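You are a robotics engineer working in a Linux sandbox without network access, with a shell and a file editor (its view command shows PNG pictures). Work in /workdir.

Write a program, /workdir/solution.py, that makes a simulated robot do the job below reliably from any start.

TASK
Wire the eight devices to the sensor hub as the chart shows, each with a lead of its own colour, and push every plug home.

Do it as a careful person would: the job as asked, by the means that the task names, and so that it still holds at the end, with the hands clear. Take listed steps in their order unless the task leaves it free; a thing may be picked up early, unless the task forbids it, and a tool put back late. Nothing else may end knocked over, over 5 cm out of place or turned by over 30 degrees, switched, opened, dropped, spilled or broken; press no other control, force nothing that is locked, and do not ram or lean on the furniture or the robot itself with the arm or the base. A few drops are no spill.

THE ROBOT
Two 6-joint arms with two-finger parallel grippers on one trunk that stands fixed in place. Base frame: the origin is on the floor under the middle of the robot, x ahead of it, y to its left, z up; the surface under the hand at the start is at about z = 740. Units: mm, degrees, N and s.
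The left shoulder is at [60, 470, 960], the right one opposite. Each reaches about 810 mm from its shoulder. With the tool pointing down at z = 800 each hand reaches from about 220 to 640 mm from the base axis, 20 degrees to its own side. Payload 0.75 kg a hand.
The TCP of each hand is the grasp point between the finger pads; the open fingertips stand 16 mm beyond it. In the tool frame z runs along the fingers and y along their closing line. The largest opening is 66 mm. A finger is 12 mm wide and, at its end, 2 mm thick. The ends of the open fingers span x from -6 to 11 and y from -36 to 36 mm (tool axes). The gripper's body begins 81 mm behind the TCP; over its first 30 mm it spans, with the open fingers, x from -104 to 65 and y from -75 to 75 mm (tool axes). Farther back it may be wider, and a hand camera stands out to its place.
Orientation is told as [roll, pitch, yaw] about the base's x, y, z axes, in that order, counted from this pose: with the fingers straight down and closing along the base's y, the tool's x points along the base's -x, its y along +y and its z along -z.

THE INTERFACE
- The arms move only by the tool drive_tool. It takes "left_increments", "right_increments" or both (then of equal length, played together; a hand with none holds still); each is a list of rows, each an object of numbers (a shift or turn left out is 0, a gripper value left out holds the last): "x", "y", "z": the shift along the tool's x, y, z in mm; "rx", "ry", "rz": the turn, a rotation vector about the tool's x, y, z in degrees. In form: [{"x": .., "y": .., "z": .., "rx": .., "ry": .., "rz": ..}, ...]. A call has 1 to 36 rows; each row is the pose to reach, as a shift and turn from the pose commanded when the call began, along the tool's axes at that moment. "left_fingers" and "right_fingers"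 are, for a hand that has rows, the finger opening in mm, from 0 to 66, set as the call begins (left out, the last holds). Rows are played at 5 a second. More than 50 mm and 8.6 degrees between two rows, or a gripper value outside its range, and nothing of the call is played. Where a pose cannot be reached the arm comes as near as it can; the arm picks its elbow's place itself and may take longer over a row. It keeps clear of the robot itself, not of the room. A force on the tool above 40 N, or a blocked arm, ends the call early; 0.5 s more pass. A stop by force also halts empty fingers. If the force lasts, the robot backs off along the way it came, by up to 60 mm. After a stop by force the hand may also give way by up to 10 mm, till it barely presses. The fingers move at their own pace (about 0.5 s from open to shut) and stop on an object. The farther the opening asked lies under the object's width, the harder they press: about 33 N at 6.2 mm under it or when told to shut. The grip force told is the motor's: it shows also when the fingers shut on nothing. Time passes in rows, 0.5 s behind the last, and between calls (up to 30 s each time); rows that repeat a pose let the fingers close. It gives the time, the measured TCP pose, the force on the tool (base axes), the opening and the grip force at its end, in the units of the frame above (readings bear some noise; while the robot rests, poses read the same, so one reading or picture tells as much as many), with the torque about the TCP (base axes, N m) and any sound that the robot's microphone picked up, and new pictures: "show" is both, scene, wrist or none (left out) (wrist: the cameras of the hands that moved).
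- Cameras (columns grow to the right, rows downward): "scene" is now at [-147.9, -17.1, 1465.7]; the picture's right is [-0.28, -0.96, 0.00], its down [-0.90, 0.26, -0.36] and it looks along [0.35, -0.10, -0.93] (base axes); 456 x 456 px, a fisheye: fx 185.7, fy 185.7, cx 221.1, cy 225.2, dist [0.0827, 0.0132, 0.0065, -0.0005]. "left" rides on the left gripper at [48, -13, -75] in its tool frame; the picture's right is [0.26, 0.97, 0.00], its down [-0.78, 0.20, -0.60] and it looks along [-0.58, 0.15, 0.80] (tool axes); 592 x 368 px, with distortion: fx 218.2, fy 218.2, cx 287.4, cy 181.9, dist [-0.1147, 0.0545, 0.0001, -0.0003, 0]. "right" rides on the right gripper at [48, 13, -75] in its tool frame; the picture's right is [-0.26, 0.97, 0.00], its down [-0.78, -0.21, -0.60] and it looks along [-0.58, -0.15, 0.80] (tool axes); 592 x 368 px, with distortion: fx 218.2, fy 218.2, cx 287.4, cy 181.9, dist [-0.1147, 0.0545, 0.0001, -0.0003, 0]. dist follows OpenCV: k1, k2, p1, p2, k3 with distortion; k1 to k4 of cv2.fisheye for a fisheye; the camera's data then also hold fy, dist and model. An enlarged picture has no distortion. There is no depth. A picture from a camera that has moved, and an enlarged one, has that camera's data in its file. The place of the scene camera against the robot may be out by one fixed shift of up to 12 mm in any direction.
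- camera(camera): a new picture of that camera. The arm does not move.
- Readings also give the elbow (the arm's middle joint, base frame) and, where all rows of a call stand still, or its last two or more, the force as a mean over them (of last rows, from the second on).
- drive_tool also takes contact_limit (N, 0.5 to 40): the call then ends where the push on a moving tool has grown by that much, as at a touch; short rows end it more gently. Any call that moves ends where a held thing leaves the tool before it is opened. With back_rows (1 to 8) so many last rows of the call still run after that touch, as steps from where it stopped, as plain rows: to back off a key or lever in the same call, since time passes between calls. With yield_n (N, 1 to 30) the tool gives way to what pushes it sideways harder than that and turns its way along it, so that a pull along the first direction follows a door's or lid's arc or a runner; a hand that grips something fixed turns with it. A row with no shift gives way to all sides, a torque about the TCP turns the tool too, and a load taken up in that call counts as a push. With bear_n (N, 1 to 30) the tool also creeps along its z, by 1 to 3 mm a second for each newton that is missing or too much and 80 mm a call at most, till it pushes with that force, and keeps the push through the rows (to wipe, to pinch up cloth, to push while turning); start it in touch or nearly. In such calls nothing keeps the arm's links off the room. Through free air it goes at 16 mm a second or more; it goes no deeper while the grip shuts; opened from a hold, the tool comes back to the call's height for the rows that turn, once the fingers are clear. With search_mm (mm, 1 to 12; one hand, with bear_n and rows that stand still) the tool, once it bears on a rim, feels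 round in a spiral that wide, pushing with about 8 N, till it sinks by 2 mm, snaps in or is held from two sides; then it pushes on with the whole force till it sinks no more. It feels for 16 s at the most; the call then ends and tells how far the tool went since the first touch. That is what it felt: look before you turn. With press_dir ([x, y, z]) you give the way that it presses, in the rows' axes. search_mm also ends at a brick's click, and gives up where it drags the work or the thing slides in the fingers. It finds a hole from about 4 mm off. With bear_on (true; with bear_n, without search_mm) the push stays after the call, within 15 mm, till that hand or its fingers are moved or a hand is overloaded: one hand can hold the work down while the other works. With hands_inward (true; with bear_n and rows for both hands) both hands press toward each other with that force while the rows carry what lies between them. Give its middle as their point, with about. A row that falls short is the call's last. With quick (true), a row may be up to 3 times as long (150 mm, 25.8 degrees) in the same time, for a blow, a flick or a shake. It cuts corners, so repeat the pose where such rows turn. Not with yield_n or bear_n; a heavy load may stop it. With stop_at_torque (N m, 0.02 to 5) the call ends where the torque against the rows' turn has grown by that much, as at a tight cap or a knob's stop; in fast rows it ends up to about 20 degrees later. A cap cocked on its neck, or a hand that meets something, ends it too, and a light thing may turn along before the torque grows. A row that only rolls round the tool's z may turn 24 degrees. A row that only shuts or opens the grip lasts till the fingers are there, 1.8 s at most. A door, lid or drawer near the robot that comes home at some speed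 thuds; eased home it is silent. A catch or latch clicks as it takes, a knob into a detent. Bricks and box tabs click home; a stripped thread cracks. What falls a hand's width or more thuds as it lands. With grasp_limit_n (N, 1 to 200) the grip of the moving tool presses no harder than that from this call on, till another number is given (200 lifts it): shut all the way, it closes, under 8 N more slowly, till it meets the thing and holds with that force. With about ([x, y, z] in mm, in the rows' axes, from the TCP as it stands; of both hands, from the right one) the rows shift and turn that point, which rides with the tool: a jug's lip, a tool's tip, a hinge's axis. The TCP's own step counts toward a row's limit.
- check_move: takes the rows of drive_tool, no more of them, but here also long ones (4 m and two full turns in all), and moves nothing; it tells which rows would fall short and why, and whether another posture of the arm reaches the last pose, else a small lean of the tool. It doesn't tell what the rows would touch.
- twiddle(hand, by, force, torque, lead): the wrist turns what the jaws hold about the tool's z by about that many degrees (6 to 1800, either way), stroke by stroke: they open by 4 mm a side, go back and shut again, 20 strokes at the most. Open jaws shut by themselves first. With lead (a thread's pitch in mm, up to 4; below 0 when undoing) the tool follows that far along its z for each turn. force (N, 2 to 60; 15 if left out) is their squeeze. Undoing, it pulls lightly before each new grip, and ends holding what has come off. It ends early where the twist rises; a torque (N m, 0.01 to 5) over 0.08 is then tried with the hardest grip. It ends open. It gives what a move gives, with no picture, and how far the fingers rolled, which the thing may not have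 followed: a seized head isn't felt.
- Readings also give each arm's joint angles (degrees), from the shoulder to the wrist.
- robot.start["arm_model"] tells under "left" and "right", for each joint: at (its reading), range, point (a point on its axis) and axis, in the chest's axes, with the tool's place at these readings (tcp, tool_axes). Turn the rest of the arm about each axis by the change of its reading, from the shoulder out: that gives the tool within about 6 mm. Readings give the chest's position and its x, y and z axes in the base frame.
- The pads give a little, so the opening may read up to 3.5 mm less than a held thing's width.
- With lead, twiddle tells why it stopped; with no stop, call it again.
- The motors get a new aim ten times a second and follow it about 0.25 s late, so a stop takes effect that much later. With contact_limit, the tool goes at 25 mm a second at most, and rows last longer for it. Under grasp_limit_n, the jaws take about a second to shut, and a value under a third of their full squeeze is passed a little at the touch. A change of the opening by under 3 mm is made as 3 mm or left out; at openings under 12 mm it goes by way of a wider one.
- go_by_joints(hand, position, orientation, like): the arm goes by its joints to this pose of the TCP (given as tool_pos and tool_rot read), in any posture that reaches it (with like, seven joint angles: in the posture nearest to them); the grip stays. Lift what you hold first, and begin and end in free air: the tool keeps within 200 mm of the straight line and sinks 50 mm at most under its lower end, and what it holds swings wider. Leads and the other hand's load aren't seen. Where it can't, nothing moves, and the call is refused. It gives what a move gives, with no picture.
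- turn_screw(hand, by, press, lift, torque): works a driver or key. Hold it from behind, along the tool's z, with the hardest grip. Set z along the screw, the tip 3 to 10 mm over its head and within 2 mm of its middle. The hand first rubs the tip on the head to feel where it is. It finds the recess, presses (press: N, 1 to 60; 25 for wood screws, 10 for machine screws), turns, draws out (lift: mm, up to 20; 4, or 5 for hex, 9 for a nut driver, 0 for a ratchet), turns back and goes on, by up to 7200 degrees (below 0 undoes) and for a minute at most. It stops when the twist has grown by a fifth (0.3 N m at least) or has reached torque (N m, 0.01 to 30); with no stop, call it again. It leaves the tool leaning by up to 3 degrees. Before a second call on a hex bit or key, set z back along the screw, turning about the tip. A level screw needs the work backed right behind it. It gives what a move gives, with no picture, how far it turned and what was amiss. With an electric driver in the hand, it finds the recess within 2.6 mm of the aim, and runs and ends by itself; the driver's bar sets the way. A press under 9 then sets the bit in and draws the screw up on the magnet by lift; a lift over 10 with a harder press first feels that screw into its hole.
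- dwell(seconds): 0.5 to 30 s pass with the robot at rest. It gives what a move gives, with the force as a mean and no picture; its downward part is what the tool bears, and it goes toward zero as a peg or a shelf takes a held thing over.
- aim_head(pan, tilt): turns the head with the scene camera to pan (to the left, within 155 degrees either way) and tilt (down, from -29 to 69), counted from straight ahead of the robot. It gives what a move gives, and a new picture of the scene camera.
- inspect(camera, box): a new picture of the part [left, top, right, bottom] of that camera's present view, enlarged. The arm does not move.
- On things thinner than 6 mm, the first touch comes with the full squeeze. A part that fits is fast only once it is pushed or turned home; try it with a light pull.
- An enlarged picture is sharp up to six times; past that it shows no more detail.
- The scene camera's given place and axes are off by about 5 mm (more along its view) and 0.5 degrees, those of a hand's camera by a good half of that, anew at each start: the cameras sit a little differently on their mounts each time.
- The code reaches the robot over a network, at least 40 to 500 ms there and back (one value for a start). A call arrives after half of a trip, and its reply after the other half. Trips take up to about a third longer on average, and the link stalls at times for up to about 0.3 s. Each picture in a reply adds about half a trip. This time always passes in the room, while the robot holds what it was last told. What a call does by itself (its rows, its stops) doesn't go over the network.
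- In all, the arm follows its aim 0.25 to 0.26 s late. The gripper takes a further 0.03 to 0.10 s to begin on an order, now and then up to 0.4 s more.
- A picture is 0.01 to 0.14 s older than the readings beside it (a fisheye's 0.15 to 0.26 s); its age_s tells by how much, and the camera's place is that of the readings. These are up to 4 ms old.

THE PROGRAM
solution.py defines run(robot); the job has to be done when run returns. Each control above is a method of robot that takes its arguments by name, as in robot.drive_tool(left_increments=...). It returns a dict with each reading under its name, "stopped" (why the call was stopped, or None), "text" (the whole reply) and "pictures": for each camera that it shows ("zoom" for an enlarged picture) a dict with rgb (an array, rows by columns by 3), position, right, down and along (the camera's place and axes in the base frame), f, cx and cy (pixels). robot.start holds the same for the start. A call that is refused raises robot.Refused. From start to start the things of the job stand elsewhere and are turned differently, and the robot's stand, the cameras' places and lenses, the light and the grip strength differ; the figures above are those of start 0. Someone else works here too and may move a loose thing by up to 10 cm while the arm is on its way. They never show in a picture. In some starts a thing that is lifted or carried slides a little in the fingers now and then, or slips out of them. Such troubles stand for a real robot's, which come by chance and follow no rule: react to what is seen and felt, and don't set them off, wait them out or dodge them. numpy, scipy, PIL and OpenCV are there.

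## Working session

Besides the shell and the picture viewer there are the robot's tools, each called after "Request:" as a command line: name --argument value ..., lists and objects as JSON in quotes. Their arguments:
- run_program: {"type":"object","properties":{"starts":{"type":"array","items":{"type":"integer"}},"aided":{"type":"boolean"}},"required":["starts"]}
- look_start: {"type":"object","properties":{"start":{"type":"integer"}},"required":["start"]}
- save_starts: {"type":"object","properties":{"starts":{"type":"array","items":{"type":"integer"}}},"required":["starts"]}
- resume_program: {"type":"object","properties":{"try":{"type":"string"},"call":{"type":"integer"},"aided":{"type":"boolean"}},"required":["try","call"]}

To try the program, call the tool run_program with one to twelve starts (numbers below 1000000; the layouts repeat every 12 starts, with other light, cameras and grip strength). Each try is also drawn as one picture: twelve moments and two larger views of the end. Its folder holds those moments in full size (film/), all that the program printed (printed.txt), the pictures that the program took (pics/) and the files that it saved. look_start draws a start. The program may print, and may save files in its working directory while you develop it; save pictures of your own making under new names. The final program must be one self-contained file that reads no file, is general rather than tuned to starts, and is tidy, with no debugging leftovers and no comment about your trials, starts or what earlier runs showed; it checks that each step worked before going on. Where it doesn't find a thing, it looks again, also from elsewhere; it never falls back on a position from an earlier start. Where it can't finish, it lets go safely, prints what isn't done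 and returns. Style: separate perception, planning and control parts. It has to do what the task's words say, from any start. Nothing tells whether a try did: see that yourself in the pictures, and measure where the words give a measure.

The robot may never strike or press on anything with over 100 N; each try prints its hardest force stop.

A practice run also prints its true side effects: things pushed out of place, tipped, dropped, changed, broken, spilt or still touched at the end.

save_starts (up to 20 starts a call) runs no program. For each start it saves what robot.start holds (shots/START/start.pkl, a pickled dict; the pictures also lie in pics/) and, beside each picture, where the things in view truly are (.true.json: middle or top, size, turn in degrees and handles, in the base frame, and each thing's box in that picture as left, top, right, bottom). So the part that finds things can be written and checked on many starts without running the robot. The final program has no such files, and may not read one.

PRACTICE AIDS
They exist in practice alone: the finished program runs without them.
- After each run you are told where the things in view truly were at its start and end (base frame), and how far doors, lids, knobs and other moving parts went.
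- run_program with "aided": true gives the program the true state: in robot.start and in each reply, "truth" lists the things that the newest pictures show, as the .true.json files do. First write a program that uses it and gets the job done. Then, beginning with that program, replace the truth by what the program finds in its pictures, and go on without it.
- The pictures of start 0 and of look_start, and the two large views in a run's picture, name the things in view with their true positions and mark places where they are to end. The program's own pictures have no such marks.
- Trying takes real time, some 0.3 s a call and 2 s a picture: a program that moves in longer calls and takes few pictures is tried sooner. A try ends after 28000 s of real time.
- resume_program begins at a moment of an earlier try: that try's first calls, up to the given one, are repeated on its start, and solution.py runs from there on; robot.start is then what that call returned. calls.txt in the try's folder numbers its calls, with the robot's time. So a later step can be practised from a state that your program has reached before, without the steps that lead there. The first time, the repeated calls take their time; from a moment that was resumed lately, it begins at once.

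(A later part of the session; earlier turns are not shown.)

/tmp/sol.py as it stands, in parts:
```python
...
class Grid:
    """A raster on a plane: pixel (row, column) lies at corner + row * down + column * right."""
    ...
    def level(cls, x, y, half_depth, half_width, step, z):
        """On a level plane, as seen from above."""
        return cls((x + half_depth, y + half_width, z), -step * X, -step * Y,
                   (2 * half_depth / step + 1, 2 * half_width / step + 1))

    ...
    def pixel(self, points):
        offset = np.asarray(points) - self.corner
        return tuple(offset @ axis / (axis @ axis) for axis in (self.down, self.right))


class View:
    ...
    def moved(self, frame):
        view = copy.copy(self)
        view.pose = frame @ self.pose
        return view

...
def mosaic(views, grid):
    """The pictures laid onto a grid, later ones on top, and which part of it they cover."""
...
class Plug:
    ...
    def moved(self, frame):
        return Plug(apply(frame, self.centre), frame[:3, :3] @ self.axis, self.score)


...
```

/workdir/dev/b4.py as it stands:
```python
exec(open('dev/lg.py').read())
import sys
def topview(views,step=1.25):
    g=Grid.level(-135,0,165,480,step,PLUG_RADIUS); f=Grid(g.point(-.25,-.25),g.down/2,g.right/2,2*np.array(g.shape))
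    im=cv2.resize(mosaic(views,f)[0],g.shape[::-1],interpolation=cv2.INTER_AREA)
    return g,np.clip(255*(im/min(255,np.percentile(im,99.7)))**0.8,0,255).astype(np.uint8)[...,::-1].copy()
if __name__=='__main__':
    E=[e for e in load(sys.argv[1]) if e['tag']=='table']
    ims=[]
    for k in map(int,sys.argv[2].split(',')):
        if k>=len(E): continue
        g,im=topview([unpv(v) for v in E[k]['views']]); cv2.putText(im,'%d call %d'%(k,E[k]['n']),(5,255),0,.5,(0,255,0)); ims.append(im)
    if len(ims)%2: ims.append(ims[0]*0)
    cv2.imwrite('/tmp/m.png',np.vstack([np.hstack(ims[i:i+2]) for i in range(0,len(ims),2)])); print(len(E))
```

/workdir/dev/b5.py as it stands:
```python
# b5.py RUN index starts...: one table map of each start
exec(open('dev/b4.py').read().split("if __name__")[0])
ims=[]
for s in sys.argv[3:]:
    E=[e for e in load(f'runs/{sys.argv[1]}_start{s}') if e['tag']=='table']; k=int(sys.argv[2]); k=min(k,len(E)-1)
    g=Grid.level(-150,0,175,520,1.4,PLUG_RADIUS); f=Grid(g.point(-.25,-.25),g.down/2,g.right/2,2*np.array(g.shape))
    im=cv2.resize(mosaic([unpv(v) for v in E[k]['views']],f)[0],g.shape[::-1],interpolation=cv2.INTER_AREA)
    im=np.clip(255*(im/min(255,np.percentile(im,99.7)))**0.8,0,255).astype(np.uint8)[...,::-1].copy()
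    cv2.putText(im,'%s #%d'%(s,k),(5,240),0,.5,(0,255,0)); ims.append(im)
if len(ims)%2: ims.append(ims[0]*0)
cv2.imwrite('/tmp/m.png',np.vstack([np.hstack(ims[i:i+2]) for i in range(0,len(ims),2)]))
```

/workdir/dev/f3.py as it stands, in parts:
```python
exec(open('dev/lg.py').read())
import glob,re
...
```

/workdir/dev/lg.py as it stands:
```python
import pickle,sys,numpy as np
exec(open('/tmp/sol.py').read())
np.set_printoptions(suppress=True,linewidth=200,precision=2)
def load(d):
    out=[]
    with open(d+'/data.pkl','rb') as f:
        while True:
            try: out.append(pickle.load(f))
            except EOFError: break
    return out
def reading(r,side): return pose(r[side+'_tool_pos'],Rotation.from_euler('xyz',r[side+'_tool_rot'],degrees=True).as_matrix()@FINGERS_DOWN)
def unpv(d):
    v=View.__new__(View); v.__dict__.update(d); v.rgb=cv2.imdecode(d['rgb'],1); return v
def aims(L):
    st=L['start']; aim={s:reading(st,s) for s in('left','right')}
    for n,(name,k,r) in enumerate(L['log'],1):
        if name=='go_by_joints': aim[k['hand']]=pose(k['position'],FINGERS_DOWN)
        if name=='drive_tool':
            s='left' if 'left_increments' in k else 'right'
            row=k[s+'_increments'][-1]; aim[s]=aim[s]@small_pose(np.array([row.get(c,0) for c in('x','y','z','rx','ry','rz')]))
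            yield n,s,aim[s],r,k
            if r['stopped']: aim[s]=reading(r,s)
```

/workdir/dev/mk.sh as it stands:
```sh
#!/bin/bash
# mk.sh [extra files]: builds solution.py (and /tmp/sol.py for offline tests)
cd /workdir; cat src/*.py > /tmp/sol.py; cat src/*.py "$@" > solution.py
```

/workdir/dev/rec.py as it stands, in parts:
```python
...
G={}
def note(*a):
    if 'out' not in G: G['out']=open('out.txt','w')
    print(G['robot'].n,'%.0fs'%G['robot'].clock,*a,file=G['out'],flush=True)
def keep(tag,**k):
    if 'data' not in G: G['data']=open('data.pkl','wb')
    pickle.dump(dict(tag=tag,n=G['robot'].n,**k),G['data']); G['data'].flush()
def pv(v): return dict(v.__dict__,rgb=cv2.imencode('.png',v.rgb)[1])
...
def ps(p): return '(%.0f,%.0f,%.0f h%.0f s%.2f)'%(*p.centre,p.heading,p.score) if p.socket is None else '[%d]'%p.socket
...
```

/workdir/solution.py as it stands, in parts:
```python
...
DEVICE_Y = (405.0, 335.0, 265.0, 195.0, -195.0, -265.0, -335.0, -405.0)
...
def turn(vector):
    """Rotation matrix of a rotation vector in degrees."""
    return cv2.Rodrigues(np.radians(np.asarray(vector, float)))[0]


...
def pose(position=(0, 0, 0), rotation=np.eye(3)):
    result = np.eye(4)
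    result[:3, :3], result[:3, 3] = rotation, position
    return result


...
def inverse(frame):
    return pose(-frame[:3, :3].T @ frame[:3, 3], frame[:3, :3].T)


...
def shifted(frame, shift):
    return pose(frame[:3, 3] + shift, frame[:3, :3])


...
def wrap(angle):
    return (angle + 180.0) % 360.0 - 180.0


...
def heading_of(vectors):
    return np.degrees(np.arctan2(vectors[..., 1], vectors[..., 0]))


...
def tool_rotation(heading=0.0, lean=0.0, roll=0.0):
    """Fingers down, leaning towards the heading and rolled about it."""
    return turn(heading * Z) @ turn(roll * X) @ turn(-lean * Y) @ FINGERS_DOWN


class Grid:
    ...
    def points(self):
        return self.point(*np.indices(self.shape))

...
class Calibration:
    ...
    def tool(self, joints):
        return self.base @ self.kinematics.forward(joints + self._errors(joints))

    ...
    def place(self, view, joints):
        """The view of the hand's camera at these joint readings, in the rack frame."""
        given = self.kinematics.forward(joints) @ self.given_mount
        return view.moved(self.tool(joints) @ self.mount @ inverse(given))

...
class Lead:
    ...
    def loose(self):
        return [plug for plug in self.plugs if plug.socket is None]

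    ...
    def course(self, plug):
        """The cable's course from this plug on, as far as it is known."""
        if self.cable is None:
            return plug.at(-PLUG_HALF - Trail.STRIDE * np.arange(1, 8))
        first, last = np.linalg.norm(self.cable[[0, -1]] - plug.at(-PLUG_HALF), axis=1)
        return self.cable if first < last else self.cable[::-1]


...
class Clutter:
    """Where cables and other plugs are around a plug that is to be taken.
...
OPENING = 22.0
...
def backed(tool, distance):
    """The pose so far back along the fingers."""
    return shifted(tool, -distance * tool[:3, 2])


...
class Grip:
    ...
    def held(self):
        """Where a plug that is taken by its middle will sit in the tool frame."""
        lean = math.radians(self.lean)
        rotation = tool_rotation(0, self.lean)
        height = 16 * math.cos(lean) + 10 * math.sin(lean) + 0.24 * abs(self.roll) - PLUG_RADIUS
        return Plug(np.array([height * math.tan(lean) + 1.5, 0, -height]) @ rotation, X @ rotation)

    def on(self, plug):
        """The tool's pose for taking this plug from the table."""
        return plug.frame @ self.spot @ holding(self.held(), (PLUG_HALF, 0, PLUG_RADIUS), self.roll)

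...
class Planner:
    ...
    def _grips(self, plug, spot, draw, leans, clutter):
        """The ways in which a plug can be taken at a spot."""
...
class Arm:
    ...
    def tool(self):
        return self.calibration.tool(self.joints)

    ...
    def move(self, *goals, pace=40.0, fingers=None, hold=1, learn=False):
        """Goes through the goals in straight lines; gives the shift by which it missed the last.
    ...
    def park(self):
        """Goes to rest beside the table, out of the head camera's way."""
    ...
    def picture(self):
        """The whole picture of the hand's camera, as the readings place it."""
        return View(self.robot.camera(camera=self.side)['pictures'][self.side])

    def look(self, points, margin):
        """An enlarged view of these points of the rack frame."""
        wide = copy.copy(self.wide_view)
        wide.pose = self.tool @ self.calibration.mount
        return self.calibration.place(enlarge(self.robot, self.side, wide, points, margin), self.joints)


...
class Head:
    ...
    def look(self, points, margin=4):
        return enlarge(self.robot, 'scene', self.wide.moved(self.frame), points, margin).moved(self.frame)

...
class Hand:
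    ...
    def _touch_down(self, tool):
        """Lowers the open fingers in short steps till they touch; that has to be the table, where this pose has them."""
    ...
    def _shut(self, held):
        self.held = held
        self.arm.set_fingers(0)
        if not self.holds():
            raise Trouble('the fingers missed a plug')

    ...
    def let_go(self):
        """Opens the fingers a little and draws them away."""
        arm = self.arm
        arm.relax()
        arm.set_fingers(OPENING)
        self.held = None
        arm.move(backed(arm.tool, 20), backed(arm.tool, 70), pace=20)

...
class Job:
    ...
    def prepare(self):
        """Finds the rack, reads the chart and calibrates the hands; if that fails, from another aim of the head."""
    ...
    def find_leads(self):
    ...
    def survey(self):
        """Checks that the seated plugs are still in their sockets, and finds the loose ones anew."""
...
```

View /tmp/m.png

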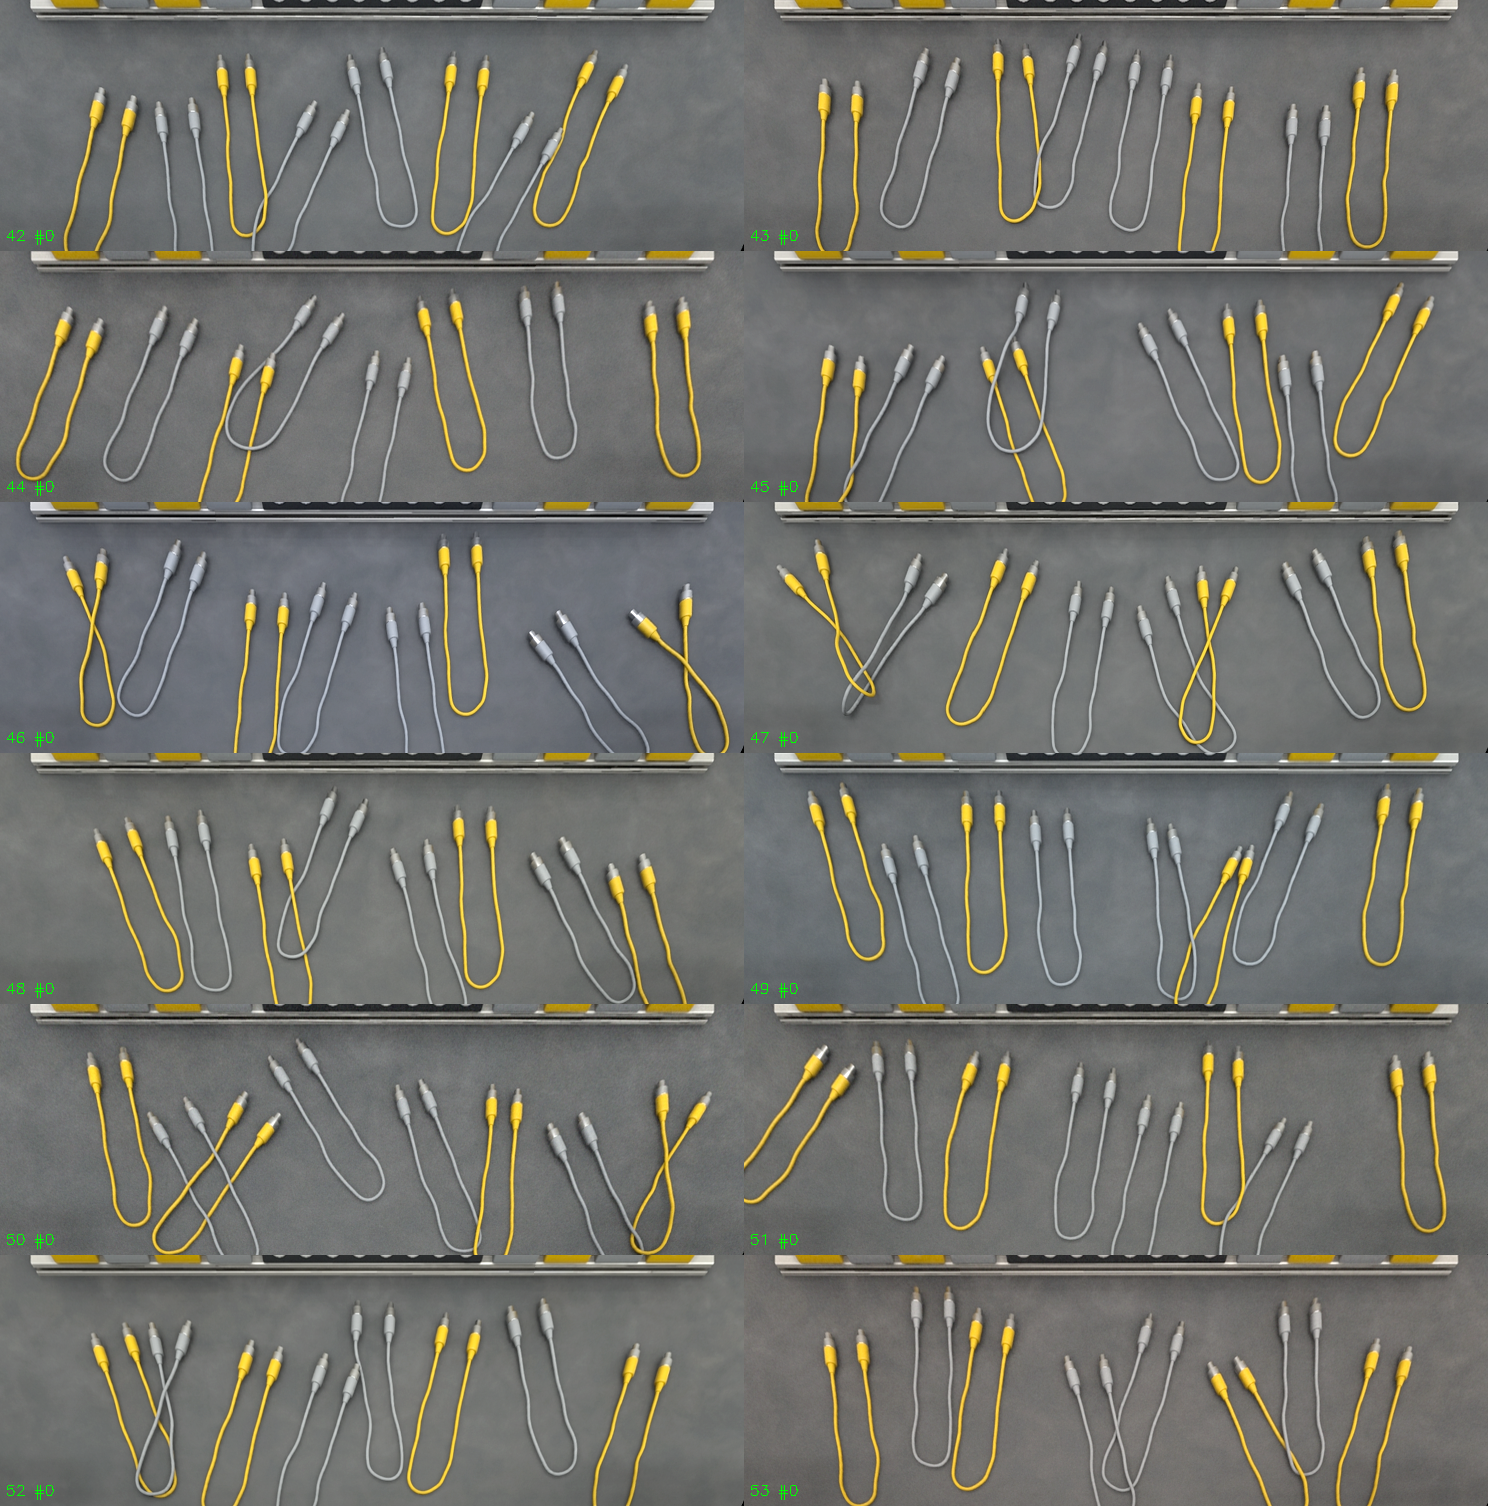

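```bash
cd /workdir; cp -r src dev/src_v4; cat > dev/exp1.py <<'E'


def _work(self):
    self.prepare(); self.find_leads()
    robot=G['robot']
    a=self.arms[0]
    for x,z in ((-250,120),(-290,220)):
        a.move(pose((x,250,z),tool_rotation(0,-10)),hold=2); keep('plat',view=pv(a.calibration.place(a.picture(),a.joints)),base=a.calibration.base)
    a.park()
    for side,H in ((1,215),(-1,150)):
        mine=sorted((l for l in self.leads if side*l.link.device>0),key=lambda l:-abs(l.link.device))
        for lead,lane in zip(mine,(432,346,260,90)):
            opts=[]
            for plug in lead.loose():
                if not plug.score or lead.cable is None: continue
                cl=Clutter(self.table,self.leads,plug); c=lead.course(plug)
                near=cKDTree(c[:51]).query(cl.points[:,:3])[0]<6
                cl.points,cl.weights=cl.points[~near],cl.weights[~near]; cl.plan=cKDTree(cl.points[:,:2])
                for k in range(20,47,2):
                    if c[k,0]<-295: continue
                    spot=inverse(plug.frame)@pose((*c[k,:2],0),turn(heading_of(c[k-2]-c[k+2])*Z))
                    for g in self.planner._grips(plug,spot,0,(-10,0,10),cl):
                        opts.append((g.cost+(46-k)/4,k,plug,g))
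            if not opts: note('no pinch'); continue
            cost,k,plug,g=min(opts,key=lambda o:o[0]); hand=self.hands[g.arm]; arm=g.arm
            sgn=np.sign(wrap(np.diff(heading_of(np.diff(lead.course(plug),axis=0)))).sum())
            note('PINCH',DEVICE_Y.index(lead.link.device)+1,arm.side,ps(plug),'k',k,'lean',g.lean,'roll',g.roll,'hz %.1f'%g.hazard,'sgn',sgn)
            try:
                hand.grip=g; tool=g.on(plug)
                arm.move(backed(tool,110),backed(tool,70),backed(tool,58),fingers=OPENING,hold=2,learn=True)
                arm.move(backed(tool,30),backed(tool,20),learn=True)
                hand._touch_down(tool); hand._shut(g.held())
                L=27.5+4*k; y=side*lane+sgn*22.5; xe=max(-108-L,-298)
                h0=heading_of(np.diff(lead.course(plug)[[k+2,k-2]],axis=0))[0]-heading_of(np.diff(lead.course(plug)[[30,0]],axis=0))[0]
                def at(x,z,yy=y): return pose((x,yy,z+16),tool_rotation(0.5*h0,g.lean,g.roll))
                arm.move(shifted(tool,30*Z),shifted(tool,(50,0,H)),pace=20)
                arm.move(at(xe+95,H),pace=20,hold=5)
                keep('hang',view=pv(self.head.look([(x,y+dy,z) for x,z in ((-325,0),(0,56),(-200,250)) for dy in (-120,120)])))
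                other=self.arms[1] if arm is self.arms[0] else self.arms[0]
                arm.move(at(xe+85,H*0.75),at(xe+55,H*0.45),at(xe+20,H*0.2),at(xe,10),pace=15)
                hand.let_go()
            except Trouble: 
                with contextlib.suppress(Trouble): hand.let_go()
            arm.park()
            for p,s in ((plug,1),([q for q in lead.plugs if q is not plug][0],-1)): p.centre=np.array([-110,side*lane+s*sgn*22.5,7.45]); p.axis=X
            lead.roam=50; self.survey()
Job.work=_work
E
bash dev/mk.sh dev/rec.py dev/exp1.py; python -m py_compile solution.py
```

```text
(no output)
```

Request:
run_program --starts '[46,47,52,43]'

```text
start 46: the program ran to its end; ended at 362 s after 194 calls; force stops 1, the hardest at 40 N; side effects: none; picture: runs/021_start46/film.png
truly, at the start (base frame, mm): yellow lead middle [349.0, 358.0, 745.0]; yellow plug middle [463.0, 386.0, 748.0], turned 112.0 degrees; yellow plug middle [474.0, 348.0, 747.0], turned 83.0 degrees; grey lead middle [362.0, 276.0, 743.0]; grey plug middle [488.0, 248.0, 747.0], turned -110.0 degrees; grey plug middle [471.0, 213.0, 747.0], turned -110.0 degrees; yellow lead middle [288.0, 130.0, 743.0]; yellow plug middle [417.0, 139.0, 747.0], turned -96.0 degrees; yellow plug middle [413.0, 94.0, 747.0], turned -96.0 degrees; grey lead middle [303.0, 61.0, 743.0]; grey plug middle [428.0, 45.0, 747.0], turned -108.0 degrees; grey plug middle [414.0, 1.0, 747.0], turned -108.0 degrees; grey lead middle [271.0, -98.0, 743.0]; grey plug middle [393.0, -58.0, 747.0], turned -82.0 degrees; grey plug middle [399.0, -104.0, 747.0], turned -82.0 degrees; yellow lead middle [369.0, -162.0, 743.0]
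truly, at the end (base frame, mm): yellow lead middle [319.0, 363.0, 749.0]; yellow plug middle [395.0, 366.0, 747.0], turned 151.0 degrees; yellow plug middle [449.0, 346.0, 749.0], turned 72.0 degrees; grey lead middle [320.0, 302.0, 743.0]; grey plug middle [433.0, 292.0, 747.0], turned -114.0 degrees; grey plug middle [451.0, 270.0, 747.0], turned -96.0 degrees; yellow lead middle [316.0, 214.0, 746.0]; yellow plug middle [442.0, 250.0, 747.0], turned 96.0 degrees; yellow plug middle [385.0, 90.0, 747.0], turned 28.0 degrees; grey lead middle [312.0, 58.0, 746.0]; grey plug middle [440.0, 94.0, 750.0], turned -81.0 degrees; grey plug middle [422.0, -18.0, 747.0], turned -112.0 degrees; grey lead middle [312.0, -142.0, 745.0]; grey plug middle [396.0, -45.0, 747.0], turned 144.0 degrees; grey plug middle [436.0, -154.0, 747.0], turned 86.0 degrees; yellow lead middle [316.0, -266.0, 744.0]
Not done: the yellow lead from device 1 from the left to port 2.
Not done: the grey lead from device 2 from the left to port 4.
Not done: the yellow lead from device 3 from the left to port 5.
Not done: the grey lead from device 4 from the left to port 1.
Not done: the grey lead from device 5 from the left to port 3.
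Not done: the yellow lead from device 6 from the left to port 8.
Not done: the grey lead from device 7 from the left to port 6.
Not done: the yellow lead from device 8 from the left to port 7.
0 of 8 devices are wired.

start 47: the program ran to its end; ended at 350 s after 198 calls; force stops 0; side effects: none; picture: runs/021_start47/film.png
truly, at the start (base frame, mm): yellow lead middle [367.0, 347.0, 758.0]; yellow plug middle [457.0, 423.0, 747.0], turned 133.0 degrees; yellow plug middle [488.0, 381.0, 747.0], turned 103.0 degrees; grey lead middle [349.0, 299.0, 755.0]; grey plug middle [469.0, 254.0, 747.0], turned 68.0 degrees; grey plug middle [445.0, 222.0, 747.0], turned 51.0 degrees; yellow lead middle [349.0, 157.0, 743.0]; yellow plug middle [476.0, 133.0, 747.0], turned -111.0 degrees; yellow plug middle [460.0, 90.0, 747.0], turned -111.0 degrees; grey lead middle [304.0, 26.0, 743.0]; grey plug middle [430.0, 26.0, 747.0], turned -100.0 degrees; grey plug middle [422.0, -19.0, 747.0], turned -100.0 degrees; grey lead middle [302.0, -138.0, 743.0]; grey plug middle [396.0, -71.0, 747.0], turned -74.0 degrees; grey plug middle [437.0, -110.0, 747.0], turned -74.0 degrees; yellow lead middle [327.0, -153.0, 748.0]
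truly, at the end (base frame, mm): yellow lead middle [278.0, 315.0, 747.0]; yellow plug middle [403.0, 309.0, 748.0], turned 95.0 degrees; yellow plug middle [400.0, 343.0, 747.0], turned 95.0 degrees; grey lead middle [323.0, 329.0, 743.0]; grey plug middle [453.0, 367.0, 747.0], turned -78.0 degrees; grey plug middle [441.0, 332.0, 747.0], turned -75.0 degrees; yellow lead middle [310.0, 205.0, 743.0]; yellow plug middle [457.0, 217.0, 747.0], turned -101.0 degrees; yellow plug middle [387.0, 88.0, 747.0], turned -128.0 degrees; grey lead middle [268.0, 125.0, 752.0]; grey plug middle [390.0, 179.0, 747.0], turned 117.0 degrees; grey plug middle [291.0, 15.0, 747.0], turned -2.0 degrees; grey lead middle [285.0, -71.0, 743.0]; grey plug middle [362.0, 33.0, 747.0], turned -46.0 degrees; grey plug middle [375.0, 12.0, 747.0], turned -35.0 degrees; yellow lead middle [316.0, -276.0, 745.0]
Not done: the yellow lead from device 1 from the left to port 2.
Not done: the grey lead from device 2 from the left to port 4.
Not done: the yellow lead from device 3 from the left to port 5.
Not done: the grey lead from device 4 from the left to port 1.
Not done: the grey lead from device 5 from the left to port 3.
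Not done: the yellow lead from device 6 from the left to port 8.
Not done: the grey lead from device 7 from the left to port 6.
Not done: the yellow lead from device 8 from the left to port 7.
0 of 8 devices are wired.

start 52: the program ran to its end; ended at 312 s after 195 calls; force stops 1, the hardest at 40 N; side effects: none; picture: runs/021_start52/film.png
truly, at the start (base frame, mm): yellow lead middle [322.0, 289.0, 743.0]; yellow plug middle [431.0, 350.0, 747.0], turned -71.0 degrees; yellow plug middle [446.0, 306.0, 747.0], turned -71.0 degrees; grey lead middle [325.0, 264.0, 748.0]; grey plug middle [444.0, 272.0, 748.0], turned 101.0 degrees; grey plug middle [449.0, 233.0, 747.0], turned 73.0 degrees; yellow lead middle [296.0, 163.0, 743.0]; yellow plug middle [422.0, 145.0, 747.0], turned -108.0 degrees; yellow plug middle [413.0, 106.0, 747.0], turned -108.0 degrees; grey lead middle [279.0, 60.0, 743.0]; grey plug middle [404.0, 43.0, 747.0], turned -109.0 degrees; grey plug middle [389.0, -1.0, 747.0], turned -109.0 degrees; grey lead middle [351.0, -42.0, 743.0]; grey plug middle [476.0, -9.0, 747.0], turned -93.0 degrees; grey plug middle [474.0, -55.0, 747.0], turned -93.0 degrees; yellow lead middle [330.0, -122.0, 743.0]
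truly, at the end (base frame, mm): yellow lead middle [287.0, 320.0, 749.0]; yellow plug middle [387.0, 236.0, 747.0], turned -147.0 degrees; yellow plug middle [356.0, 338.0, 748.0], turned -26.0 degrees; grey lead middle [318.0, 376.0, 752.0]; grey plug middle [424.0, 334.0, 750.0], turned 77.0 degrees; grey plug middle [426.0, 303.0, 747.0], turned 50.0 degrees; yellow lead middle [312.0, 213.0, 746.0]; yellow plug middle [440.0, 251.0, 750.0], turned -78.0 degrees; yellow plug middle [426.0, 129.0, 747.0], turned -118.0 degrees; grey lead middle [309.0, 26.0, 745.0]; grey plug middle [433.0, 16.0, 747.0], turned -92.0 degrees; grey plug middle [385.0, 116.0, 747.0], turned -26.0 degrees; grey lead middle [314.0, -94.0, 743.0]; grey plug middle [411.0, -27.0, 747.0], turned -86.0 degrees; grey plug middle [450.0, -77.0, 747.0], turned -82.0 degrees; yellow lead middle [305.0, -271.0, 745.0]
Not done: the yellow lead from device 1 from the left to port 2.
Not done: the grey lead from device 2 from the left to port 4.
Not done: the yellow lead from device 3 from the left to port 5.
Not done: the grey lead from device 4 from the left to port 1.
Not done: the grey lead from device 5 from the left to port 3.
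Not done: the yellow lead from device 6 from the left to port 8.
Not done: the grey lead from device 7 from the left to port 6.
Not done: the yellow lead from device 8 from the left to port 7.
0 of 8 devices are wired.

start 43: the program ran to its end; ended at 370 s after 198 calls; force stops 0; side effects: none; picture: runs/021_start43/film.png
truly, at the start (base frame, mm): yellow lead middle [305.0, 363.0, 743.0]; yellow plug middle [430.0, 378.0, 747.0], turned -93.0 degrees; yellow plug middle [427.0, 332.0, 747.0], turned -93.0 degrees; grey lead middle [347.0, 257.0, 743.0]; grey plug middle [474.0, 243.0, 747.0], turned -107.0 degrees; grey plug middle [461.0, 199.0, 747.0], turned -107.0 degrees; yellow lead middle [355.0, 109.0, 744.0]; yellow plug middle [486.0, 135.0, 747.0], turned -91.0 degrees; yellow plug middle [479.0, 93.0, 747.0], turned -83.0 degrees; grey lead middle [370.0, 45.0, 744.0]; grey plug middle [494.0, 29.0, 747.0], turned -107.0 degrees; grey plug middle [484.0, -8.0, 747.0], turned -105.0 degrees; grey lead middle [343.0, -58.0, 743.0]; grey plug middle [471.0, -56.0, 747.0], turned -99.0 degrees; grey plug middle [464.0, -102.0, 747.0], turned -99.0 degrees; yellow lead middle [295.0, -152.0, 743.0]
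truly, at the end (base frame, mm): yellow lead middle [316.0, 379.0, 743.0]; yellow plug middle [442.0, 365.0, 747.0], turned -103.0 degrees; yellow plug middle [433.0, 349.0, 747.0], turned -94.0 degrees; grey lead middle [304.0, 247.0, 745.0]; grey plug middle [419.0, 270.0, 747.0], turned 110.0 degrees; grey plug middle [413.0, 177.0, 747.0], turned 53.0 degrees; yellow lead middle [320.0, 203.0, 746.0]; yellow plug middle [435.0, 147.0, 749.0], turned 70.0 degrees; yellow plug middle [419.0, 128.0, 747.0], turned 44.0 degrees; grey lead middle [322.0, 67.0, 743.0]; grey plug middle [454.0, 87.0, 747.0], turned -89.0 degrees; grey plug middle [433.0, 66.0, 747.0], turned -71.0 degrees; grey lead middle [311.0, -101.0, 745.0]; grey plug middle [400.0, -7.0, 747.0], turned -62.0 degrees; grey plug middle [454.0, -109.0, 747.0], turned -84.0 degrees; yellow lead middle [316.0, -179.0, 745.0]
Not done: the yellow lead from device 1 from the left to port 2.
Not done: the grey lead from device 2 from the left to port 4.
Not done: the yellow lead from device 3 from the left to port 5.
Not done: the grey lead from device 4 from the left to port 1.
Not done: the grey lead from device 5 from the left to port 3.
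Not done: the yellow lead from device 6 from the left to port 8.
Not done: the grey lead from device 7 from the left to port 6.
Not done: the yellow lead from device 8 from the left to port 7.
0 of 8 devices are wired.
```

```bash
cd /workdir; python dev/b5.py 021 8 46 47 52 43; grep -hE "PINCH|TROUBLE|no pinch" runs/021_start{46,47,52,43}/out.txt | cut -c1-150
```

```text
53 95s PINCH 1 left (-81,416,7 h20 s0.83) k 46 lean -10 roll 0 hz 0.0 sgn -1.0
71 125s PINCH 2 left (-72,244,7 h-20 s0.84) k 46 lean -10 roll 0 hz 0.0 sgn -1.0
89 161s PINCH 3 left (-126,166,7 h-9 s0.79) k 34 lean -10 roll 0 hz 0.0 sgn 1.0
107 198s PINCH 4 left (-114,76,7 h-11 s0.77) k 38 lean -10 roll 0 hz 0.0 sgn 1.0
125 234s PINCH 8 right (-146,-384,7 h42 s0.83) k 38 lean -10 roll 0 hz 0.0 sgn -1.0
143 266s PINCH 7 right (-150,-274,7 h31 s0.79) k 36 lean -10 roll 0 hz 0.0 sgn -1.0
150 283s TROUBLE the right arm was stopped (stopped in row 1 (right hand): the force on the tool passed its limit at 40 N (the readings are from after
158 291s PINCH 6 right (-46,-148,7 h1 s0.84) k 46 lean -10 roll 0 hz 0.0 sgn -1.0
176 326s PINCH 5 right (-144,-72,7 h10 s0.80) k 30 lean -10 roll 0 hz 0.0 sgn -1.0
53 85s PINCH 1 left (-86,454,7 h40 s0.91) k 40 lean 0 roll 0 hz 4.1 sgn 1.0
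70 117s PINCH 2 left (-52,332,7 h-30 s0.81) k 46 lean -10 roll 0 hz 4.0 sgn 1.0
88 154s PINCH 3 left (-68,164,7 h-20 s0.90) k 46 lean -10 roll 0 hz 0.0 sgn 1.0
107 187s PINCH 4 left (-116,42,7 h-19 s0.75) k 38 lean -10 roll 0 hz 0.0 sgn 1.0
126 222s PINCH 8 right (-52,-355,7 h10 s0.86) k 46 lean -10 roll 0 hz 0.0 sgn 1.0
144 252s PINCH 7 right (-86,-248,7 h22 s0.80) k 46 lean -10 roll 0 hz 0.0 sgn 1.0
162 285s PINCH 6 right (-92,-122,7 h2 s0.79) k 42 lean -10 roll 0 hz 0.0 sgn -1.0
180 317s PINCH 5 right (-106,-79,7 h20 s0.77) k 44 lean -10 roll 0 hz 0.0 sgn -1.0
53 81s PINCH 1 left (-96,338,7 h20 s0.90) k 38 lean -10 roll 0 hz 0.0 sgn -1.0
71 108s PINCH 2 left (-112,342,7 h-39 s0.79) k 46 lean -10 roll 0 hz 0.0 sgn 1.0
78 121s TROUBLE the left arm was stopped (stopped in row 1 (left hand): the force on the tool passed its limit at 40 N (the readings are from after th
86 128s PINCH 3 left (-123,176,7 h-19 s0.86) k 36 lean -10 roll 0 hz 0.0 sgn 1.0
104 160s PINCH 4 left (-138,71,7 h-20 s0.86) k 34 lean -10 roll 0 hz 0.0 sgn -1.0
122 192s PINCH 8 right (-126,-366,7 h-19 s0.85) k 36 lean -10 roll 0 hz 0.0 sgn 1.0
140 220s PINCH 7 right (-74,-200,7 h11 s0.85) k 46 lean -10 roll 0 hz 0.0 sgn 1.0
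158 250s PINCH 6 right (-96,-142,7 h-11 s0.84) k 42 lean -10 roll 0 hz 0.0 sgn -1.0
176 280s PINCH 5 right (-69,-24,7 h-1 s0.78) k 46 lean -10 roll 0 hz 0.0 sgn -1.0
53 94s PINCH 1 left (-117,364,7 h-0 s0.89) k 36 lean -10 roll 0 hz 0.0 sgn -1.0
71 124s PINCH 2 left (-81,230,7 h-12 s0.76) k 46 lean -10 roll 0 hz 0.0 sgn -1.0
89 159s PINCH 3 left (-64,125,7 h9 s0.82) k 46 lean -10 roll 0 hz 0.0 sgn -1.0
107 197s PINCH 4 left (-34,64,7 h-32 s0.81) k 46 lean -10 roll 0 hz 0.0 sgn 1.0
125 233s PINCH 8 right (-100,-390,7 h-9 s0.79) k 40 lean -10 roll 0 hz 0.0 sgn -1.0
143 265s PINCH 7 right (-147,-247,7 h-2 s0.77) k 28 lean -10 roll 0 hz 0.0 sgn 1.0
161 298s PINCH 6 right (-122,-114,7 h-9 s0.85) k 36 lean -10 roll 0 hz 0.0 sgn 1.0
179 333s PINCH 5 right (-76,-67,7 h-10 s0.77) k 46 lean -10 roll 0 hz 0.0 sgn -1.0
```

View /tmp/m.png

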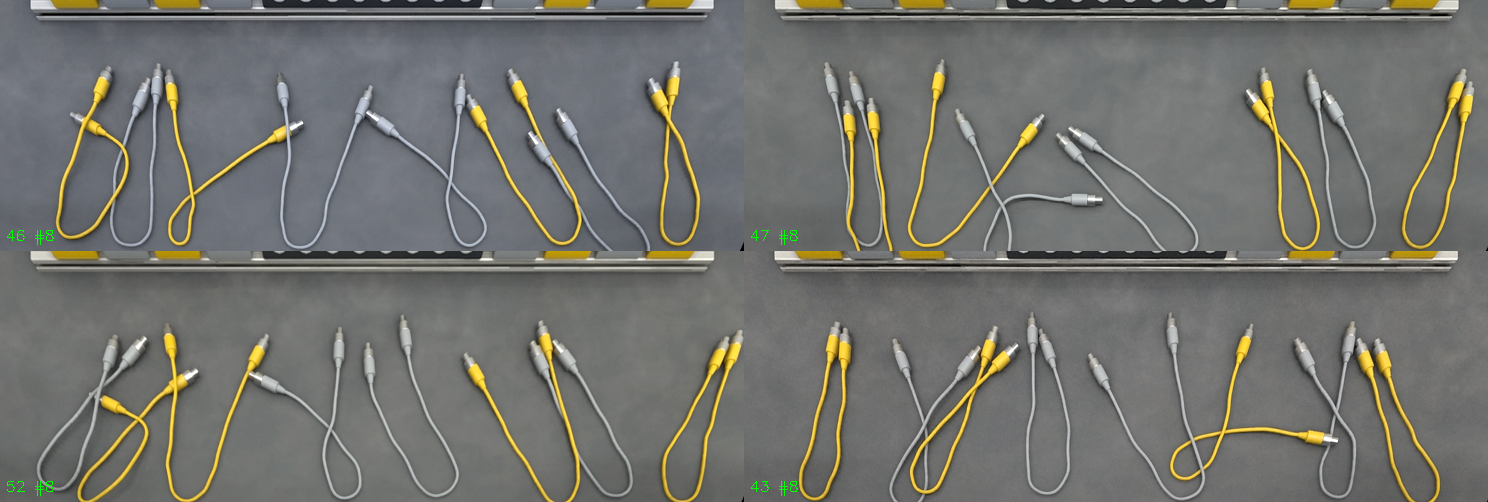

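```bash
cd /workdir; grep -B9 -A1 "TROUBLE" runs/021_start46/out.txt | cut -c1-170; grep -B8 "TROUBLE" runs/021_start52/out.txt | cut -c1-170; cat > /tmp/e.py <<'E'
exec(open('dev/lg.py').read())
ims=[]
for e in load('runs/021_start46'):
    if e['tag']=='plat':
        v=unpv(e['view']).moved(inverse(e['base'])); print(v.eye)
        g=Grid.level(180,200,100,250,0.7,740); im=mosaic([v],g)[0]; im=((im/255.)**0.55*255).astype('uint8')
        for x in range(100,280,20):
            r=int(g.pixel(np.array([x,0,740.]))[0]); cv2.line(im,(330,r),(350,r),(0,255,0)); cv2.putText(im,str(x),(352,r+4),0,.4,(0,255,0))
        ims.append(im)
cv2.imwrite('/tmp/a.png',np.hstack(ims))
E
python /tmp/e.py
```

```text
143 266s leads 1:(-93,378,7 h-20 s0.85) (-147,398,7 h60 s0.77) | 2:(-111,324,7 h-20 s0.71) (-90,302,7 h-1 s0.70) | 3:(-102,281,7 h8 s0.79) (-159,124,7 h-61 s0.80) | 4:(-1
143 266s PINCH 7 right (-150,-274,7 h31 s0.79) k 36 lean -10 roll 0 hz 0.0 sgn -1.0
144 276s     move [-284.89 -367.47   71.14] miss [-0.28 -0.58  0.22] F [0.6 1.3 4. ] trim [-0.17 -0.2  -0.17] j4 46
145 277s     move [-290.18 -371.43   33.72] miss [-1.01  0.42 -0.47] F [1.9 0.9 4.1] trim [-0.03 -0.12 -0.13] j4 36
146 278s     move [-291.29 -372.26   25.84] miss [-0.15 -0.11  0.  ] F [2.1 0.9 3.8] trim [-0.03 -0.12 -0.13] j4 34
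147 280s     move [-291.84 -372.67   21.9 ] miss [-0.18  0.13 -0.12] F [0.7 2.6 2.8] trim [-0.03 -0.12 -0.13] j4 33
148 281s     move [-292.4  -373.09   17.96] miss [-0.2  -0.68  0.46] F [2.3 1.4 4.1] trim [-0.03 -0.12 -0.13] j4 32
149 282s     move [-292.96 -373.51   14.02] miss [-0.75 -0.54 -2.17] F [-0.3  2.3 18.5] trim [-0.03 -0.12 -0.13] j4 32
150 283s    ! [] stopped in row 1 (right hand): the force on the tool passed its limit at 40 N (the readings are from after the stop); the commanded pose is now the measu
150 283s TROUBLE the right arm was stopped (stopped in row 1 (right hand): the force on the tool passed its limit at 40 N (the readings are from after the stop); the comm
153 288s     move [-280.62 -367.98   85.49] miss [-1.71  0.14 -1.7 ] F [ 0.2 -1.9 -5.4] trim [-0.03 -0.12 -0.13] j4 50
71 108s PINCH 2 left (-112,342,7 h-39 s0.79) k 46 lean -10 roll 0 hz 0.0 sgn 1.0
72 115s     move [-272.66  469.79   71.14] miss [ 0.59 -0.42 -0.71] F [2.3 1.2 3.5] trim [ 0.09 -0.2  -0.22] j4 42
73 116s     move [-279.23  469.22   33.72] miss [-0.92 -0.28  0.04] F [2.  0.2 3. ] trim [ 0.16 -0.25 -0.13] j4 32
74 118s     move [-280.62  469.1    25.84] miss [-0.58  0.34 -0.51] F [2.6 0.7 4.1] trim [ 0.16 -0.25 -0.13] j4 30
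75 118s     move [-281.31  469.04   21.9 ] miss [-0.76  0.21 -0.14] F [1.9 1.4 3.3] trim [ 0.16 -0.25 -0.13] j4 29
76 119s     move [-282.    468.99   17.96] miss [-0.84  0.17 -0.25] F [ 2.1 -0.1  4.3] trim [ 0.16 -0.25 -0.13] j4 28
77 120s     move [-282.69  468.93   14.02] miss [-1.33  0.22 -2.79] F [ 0.8  1.3 18.2] trim [ 0.16 -0.25 -0.13] j4 28
78 121s    ! [] stopped in row 1 (left hand): the force on the tool passed its limit at 40 N (the readings are from after the stop); the commanded pose is now the measure
78 121s TROUBLE the left arm was stopped (stopped in row 1 (left hand): the force on the tool passed its limit at 40 N (the readings are from after the stop); the command
[258.64 210.79 943.35]
[ 220.79  209.05 1043.23]
```

View /tmp/a.png

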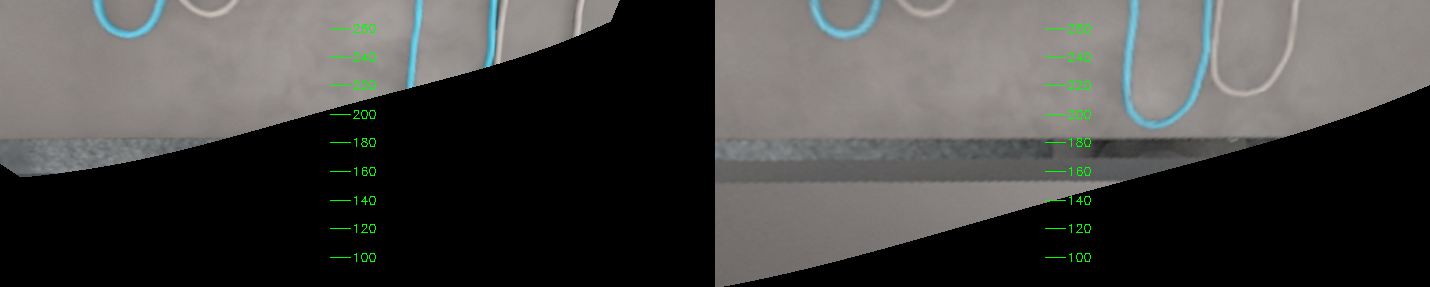

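```bash
cd /workdir; python - <<'E'
s=open('dev/exp1.py').read()
a=s.index("    a=self.arms[0]"); b=s.index("    for side,H in")
s=s[:a]+s[b:]
s=s.replace("((1,215),(-1,150))","((1,12),(-1,50))").replace("(-10,0,10)","(0,10)").replace("c[k,0]<-295","c[k,0]<-290")
s=s.replace("opts.append((g.cost+(46-k)/4,k,plug,g))","opts.append((g.cost+abs(40-k)/4+(1.5 if side*c[k,1]<side*lead.course(plug)[len(c)-1-k,1] else 0),k,plug,g))")
a=s.index("                L=27.5"); b=s.index("                hand.let_go()\n            except")
s=s[:a]+'''                L=27.5+4*k; y=side*lane+sgn*22.5; xe=min(max(-112-L,-290),tool[0,3])
                if lane<100: y=tool[1,3]
                h0=heading_of(np.diff(lead.course(plug)[[k+2,k-2]],axis=0))[0]-heading_of(np.diff(lead.course(plug)[[30,0]],axis=0))[0]
                def at(x,z,yy=y): return pose((x,yy,z+16),tool_rotation(0.5*h0,g.lean,g.roll))
                arm.move(shifted(tool,H*Z),at(tool[0,3],H),at(xe,10),pace=15)
'''+s[b:]
s=s.replace("p.centre=np.array([-110,side*lane+s*sgn*22.5,7.45]); p.axis=X","p.centre=(p.centre+np.array([-130,side*lane+s*sgn*22.5,7.45]))/2 if lane>100 else p.centre")
open('dev/exp2.py','w').write(s)
E
bash dev/mk.sh dev/rec.py dev/exp2.py; python -m py_compile solution.py
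```

```text
(no output)
```

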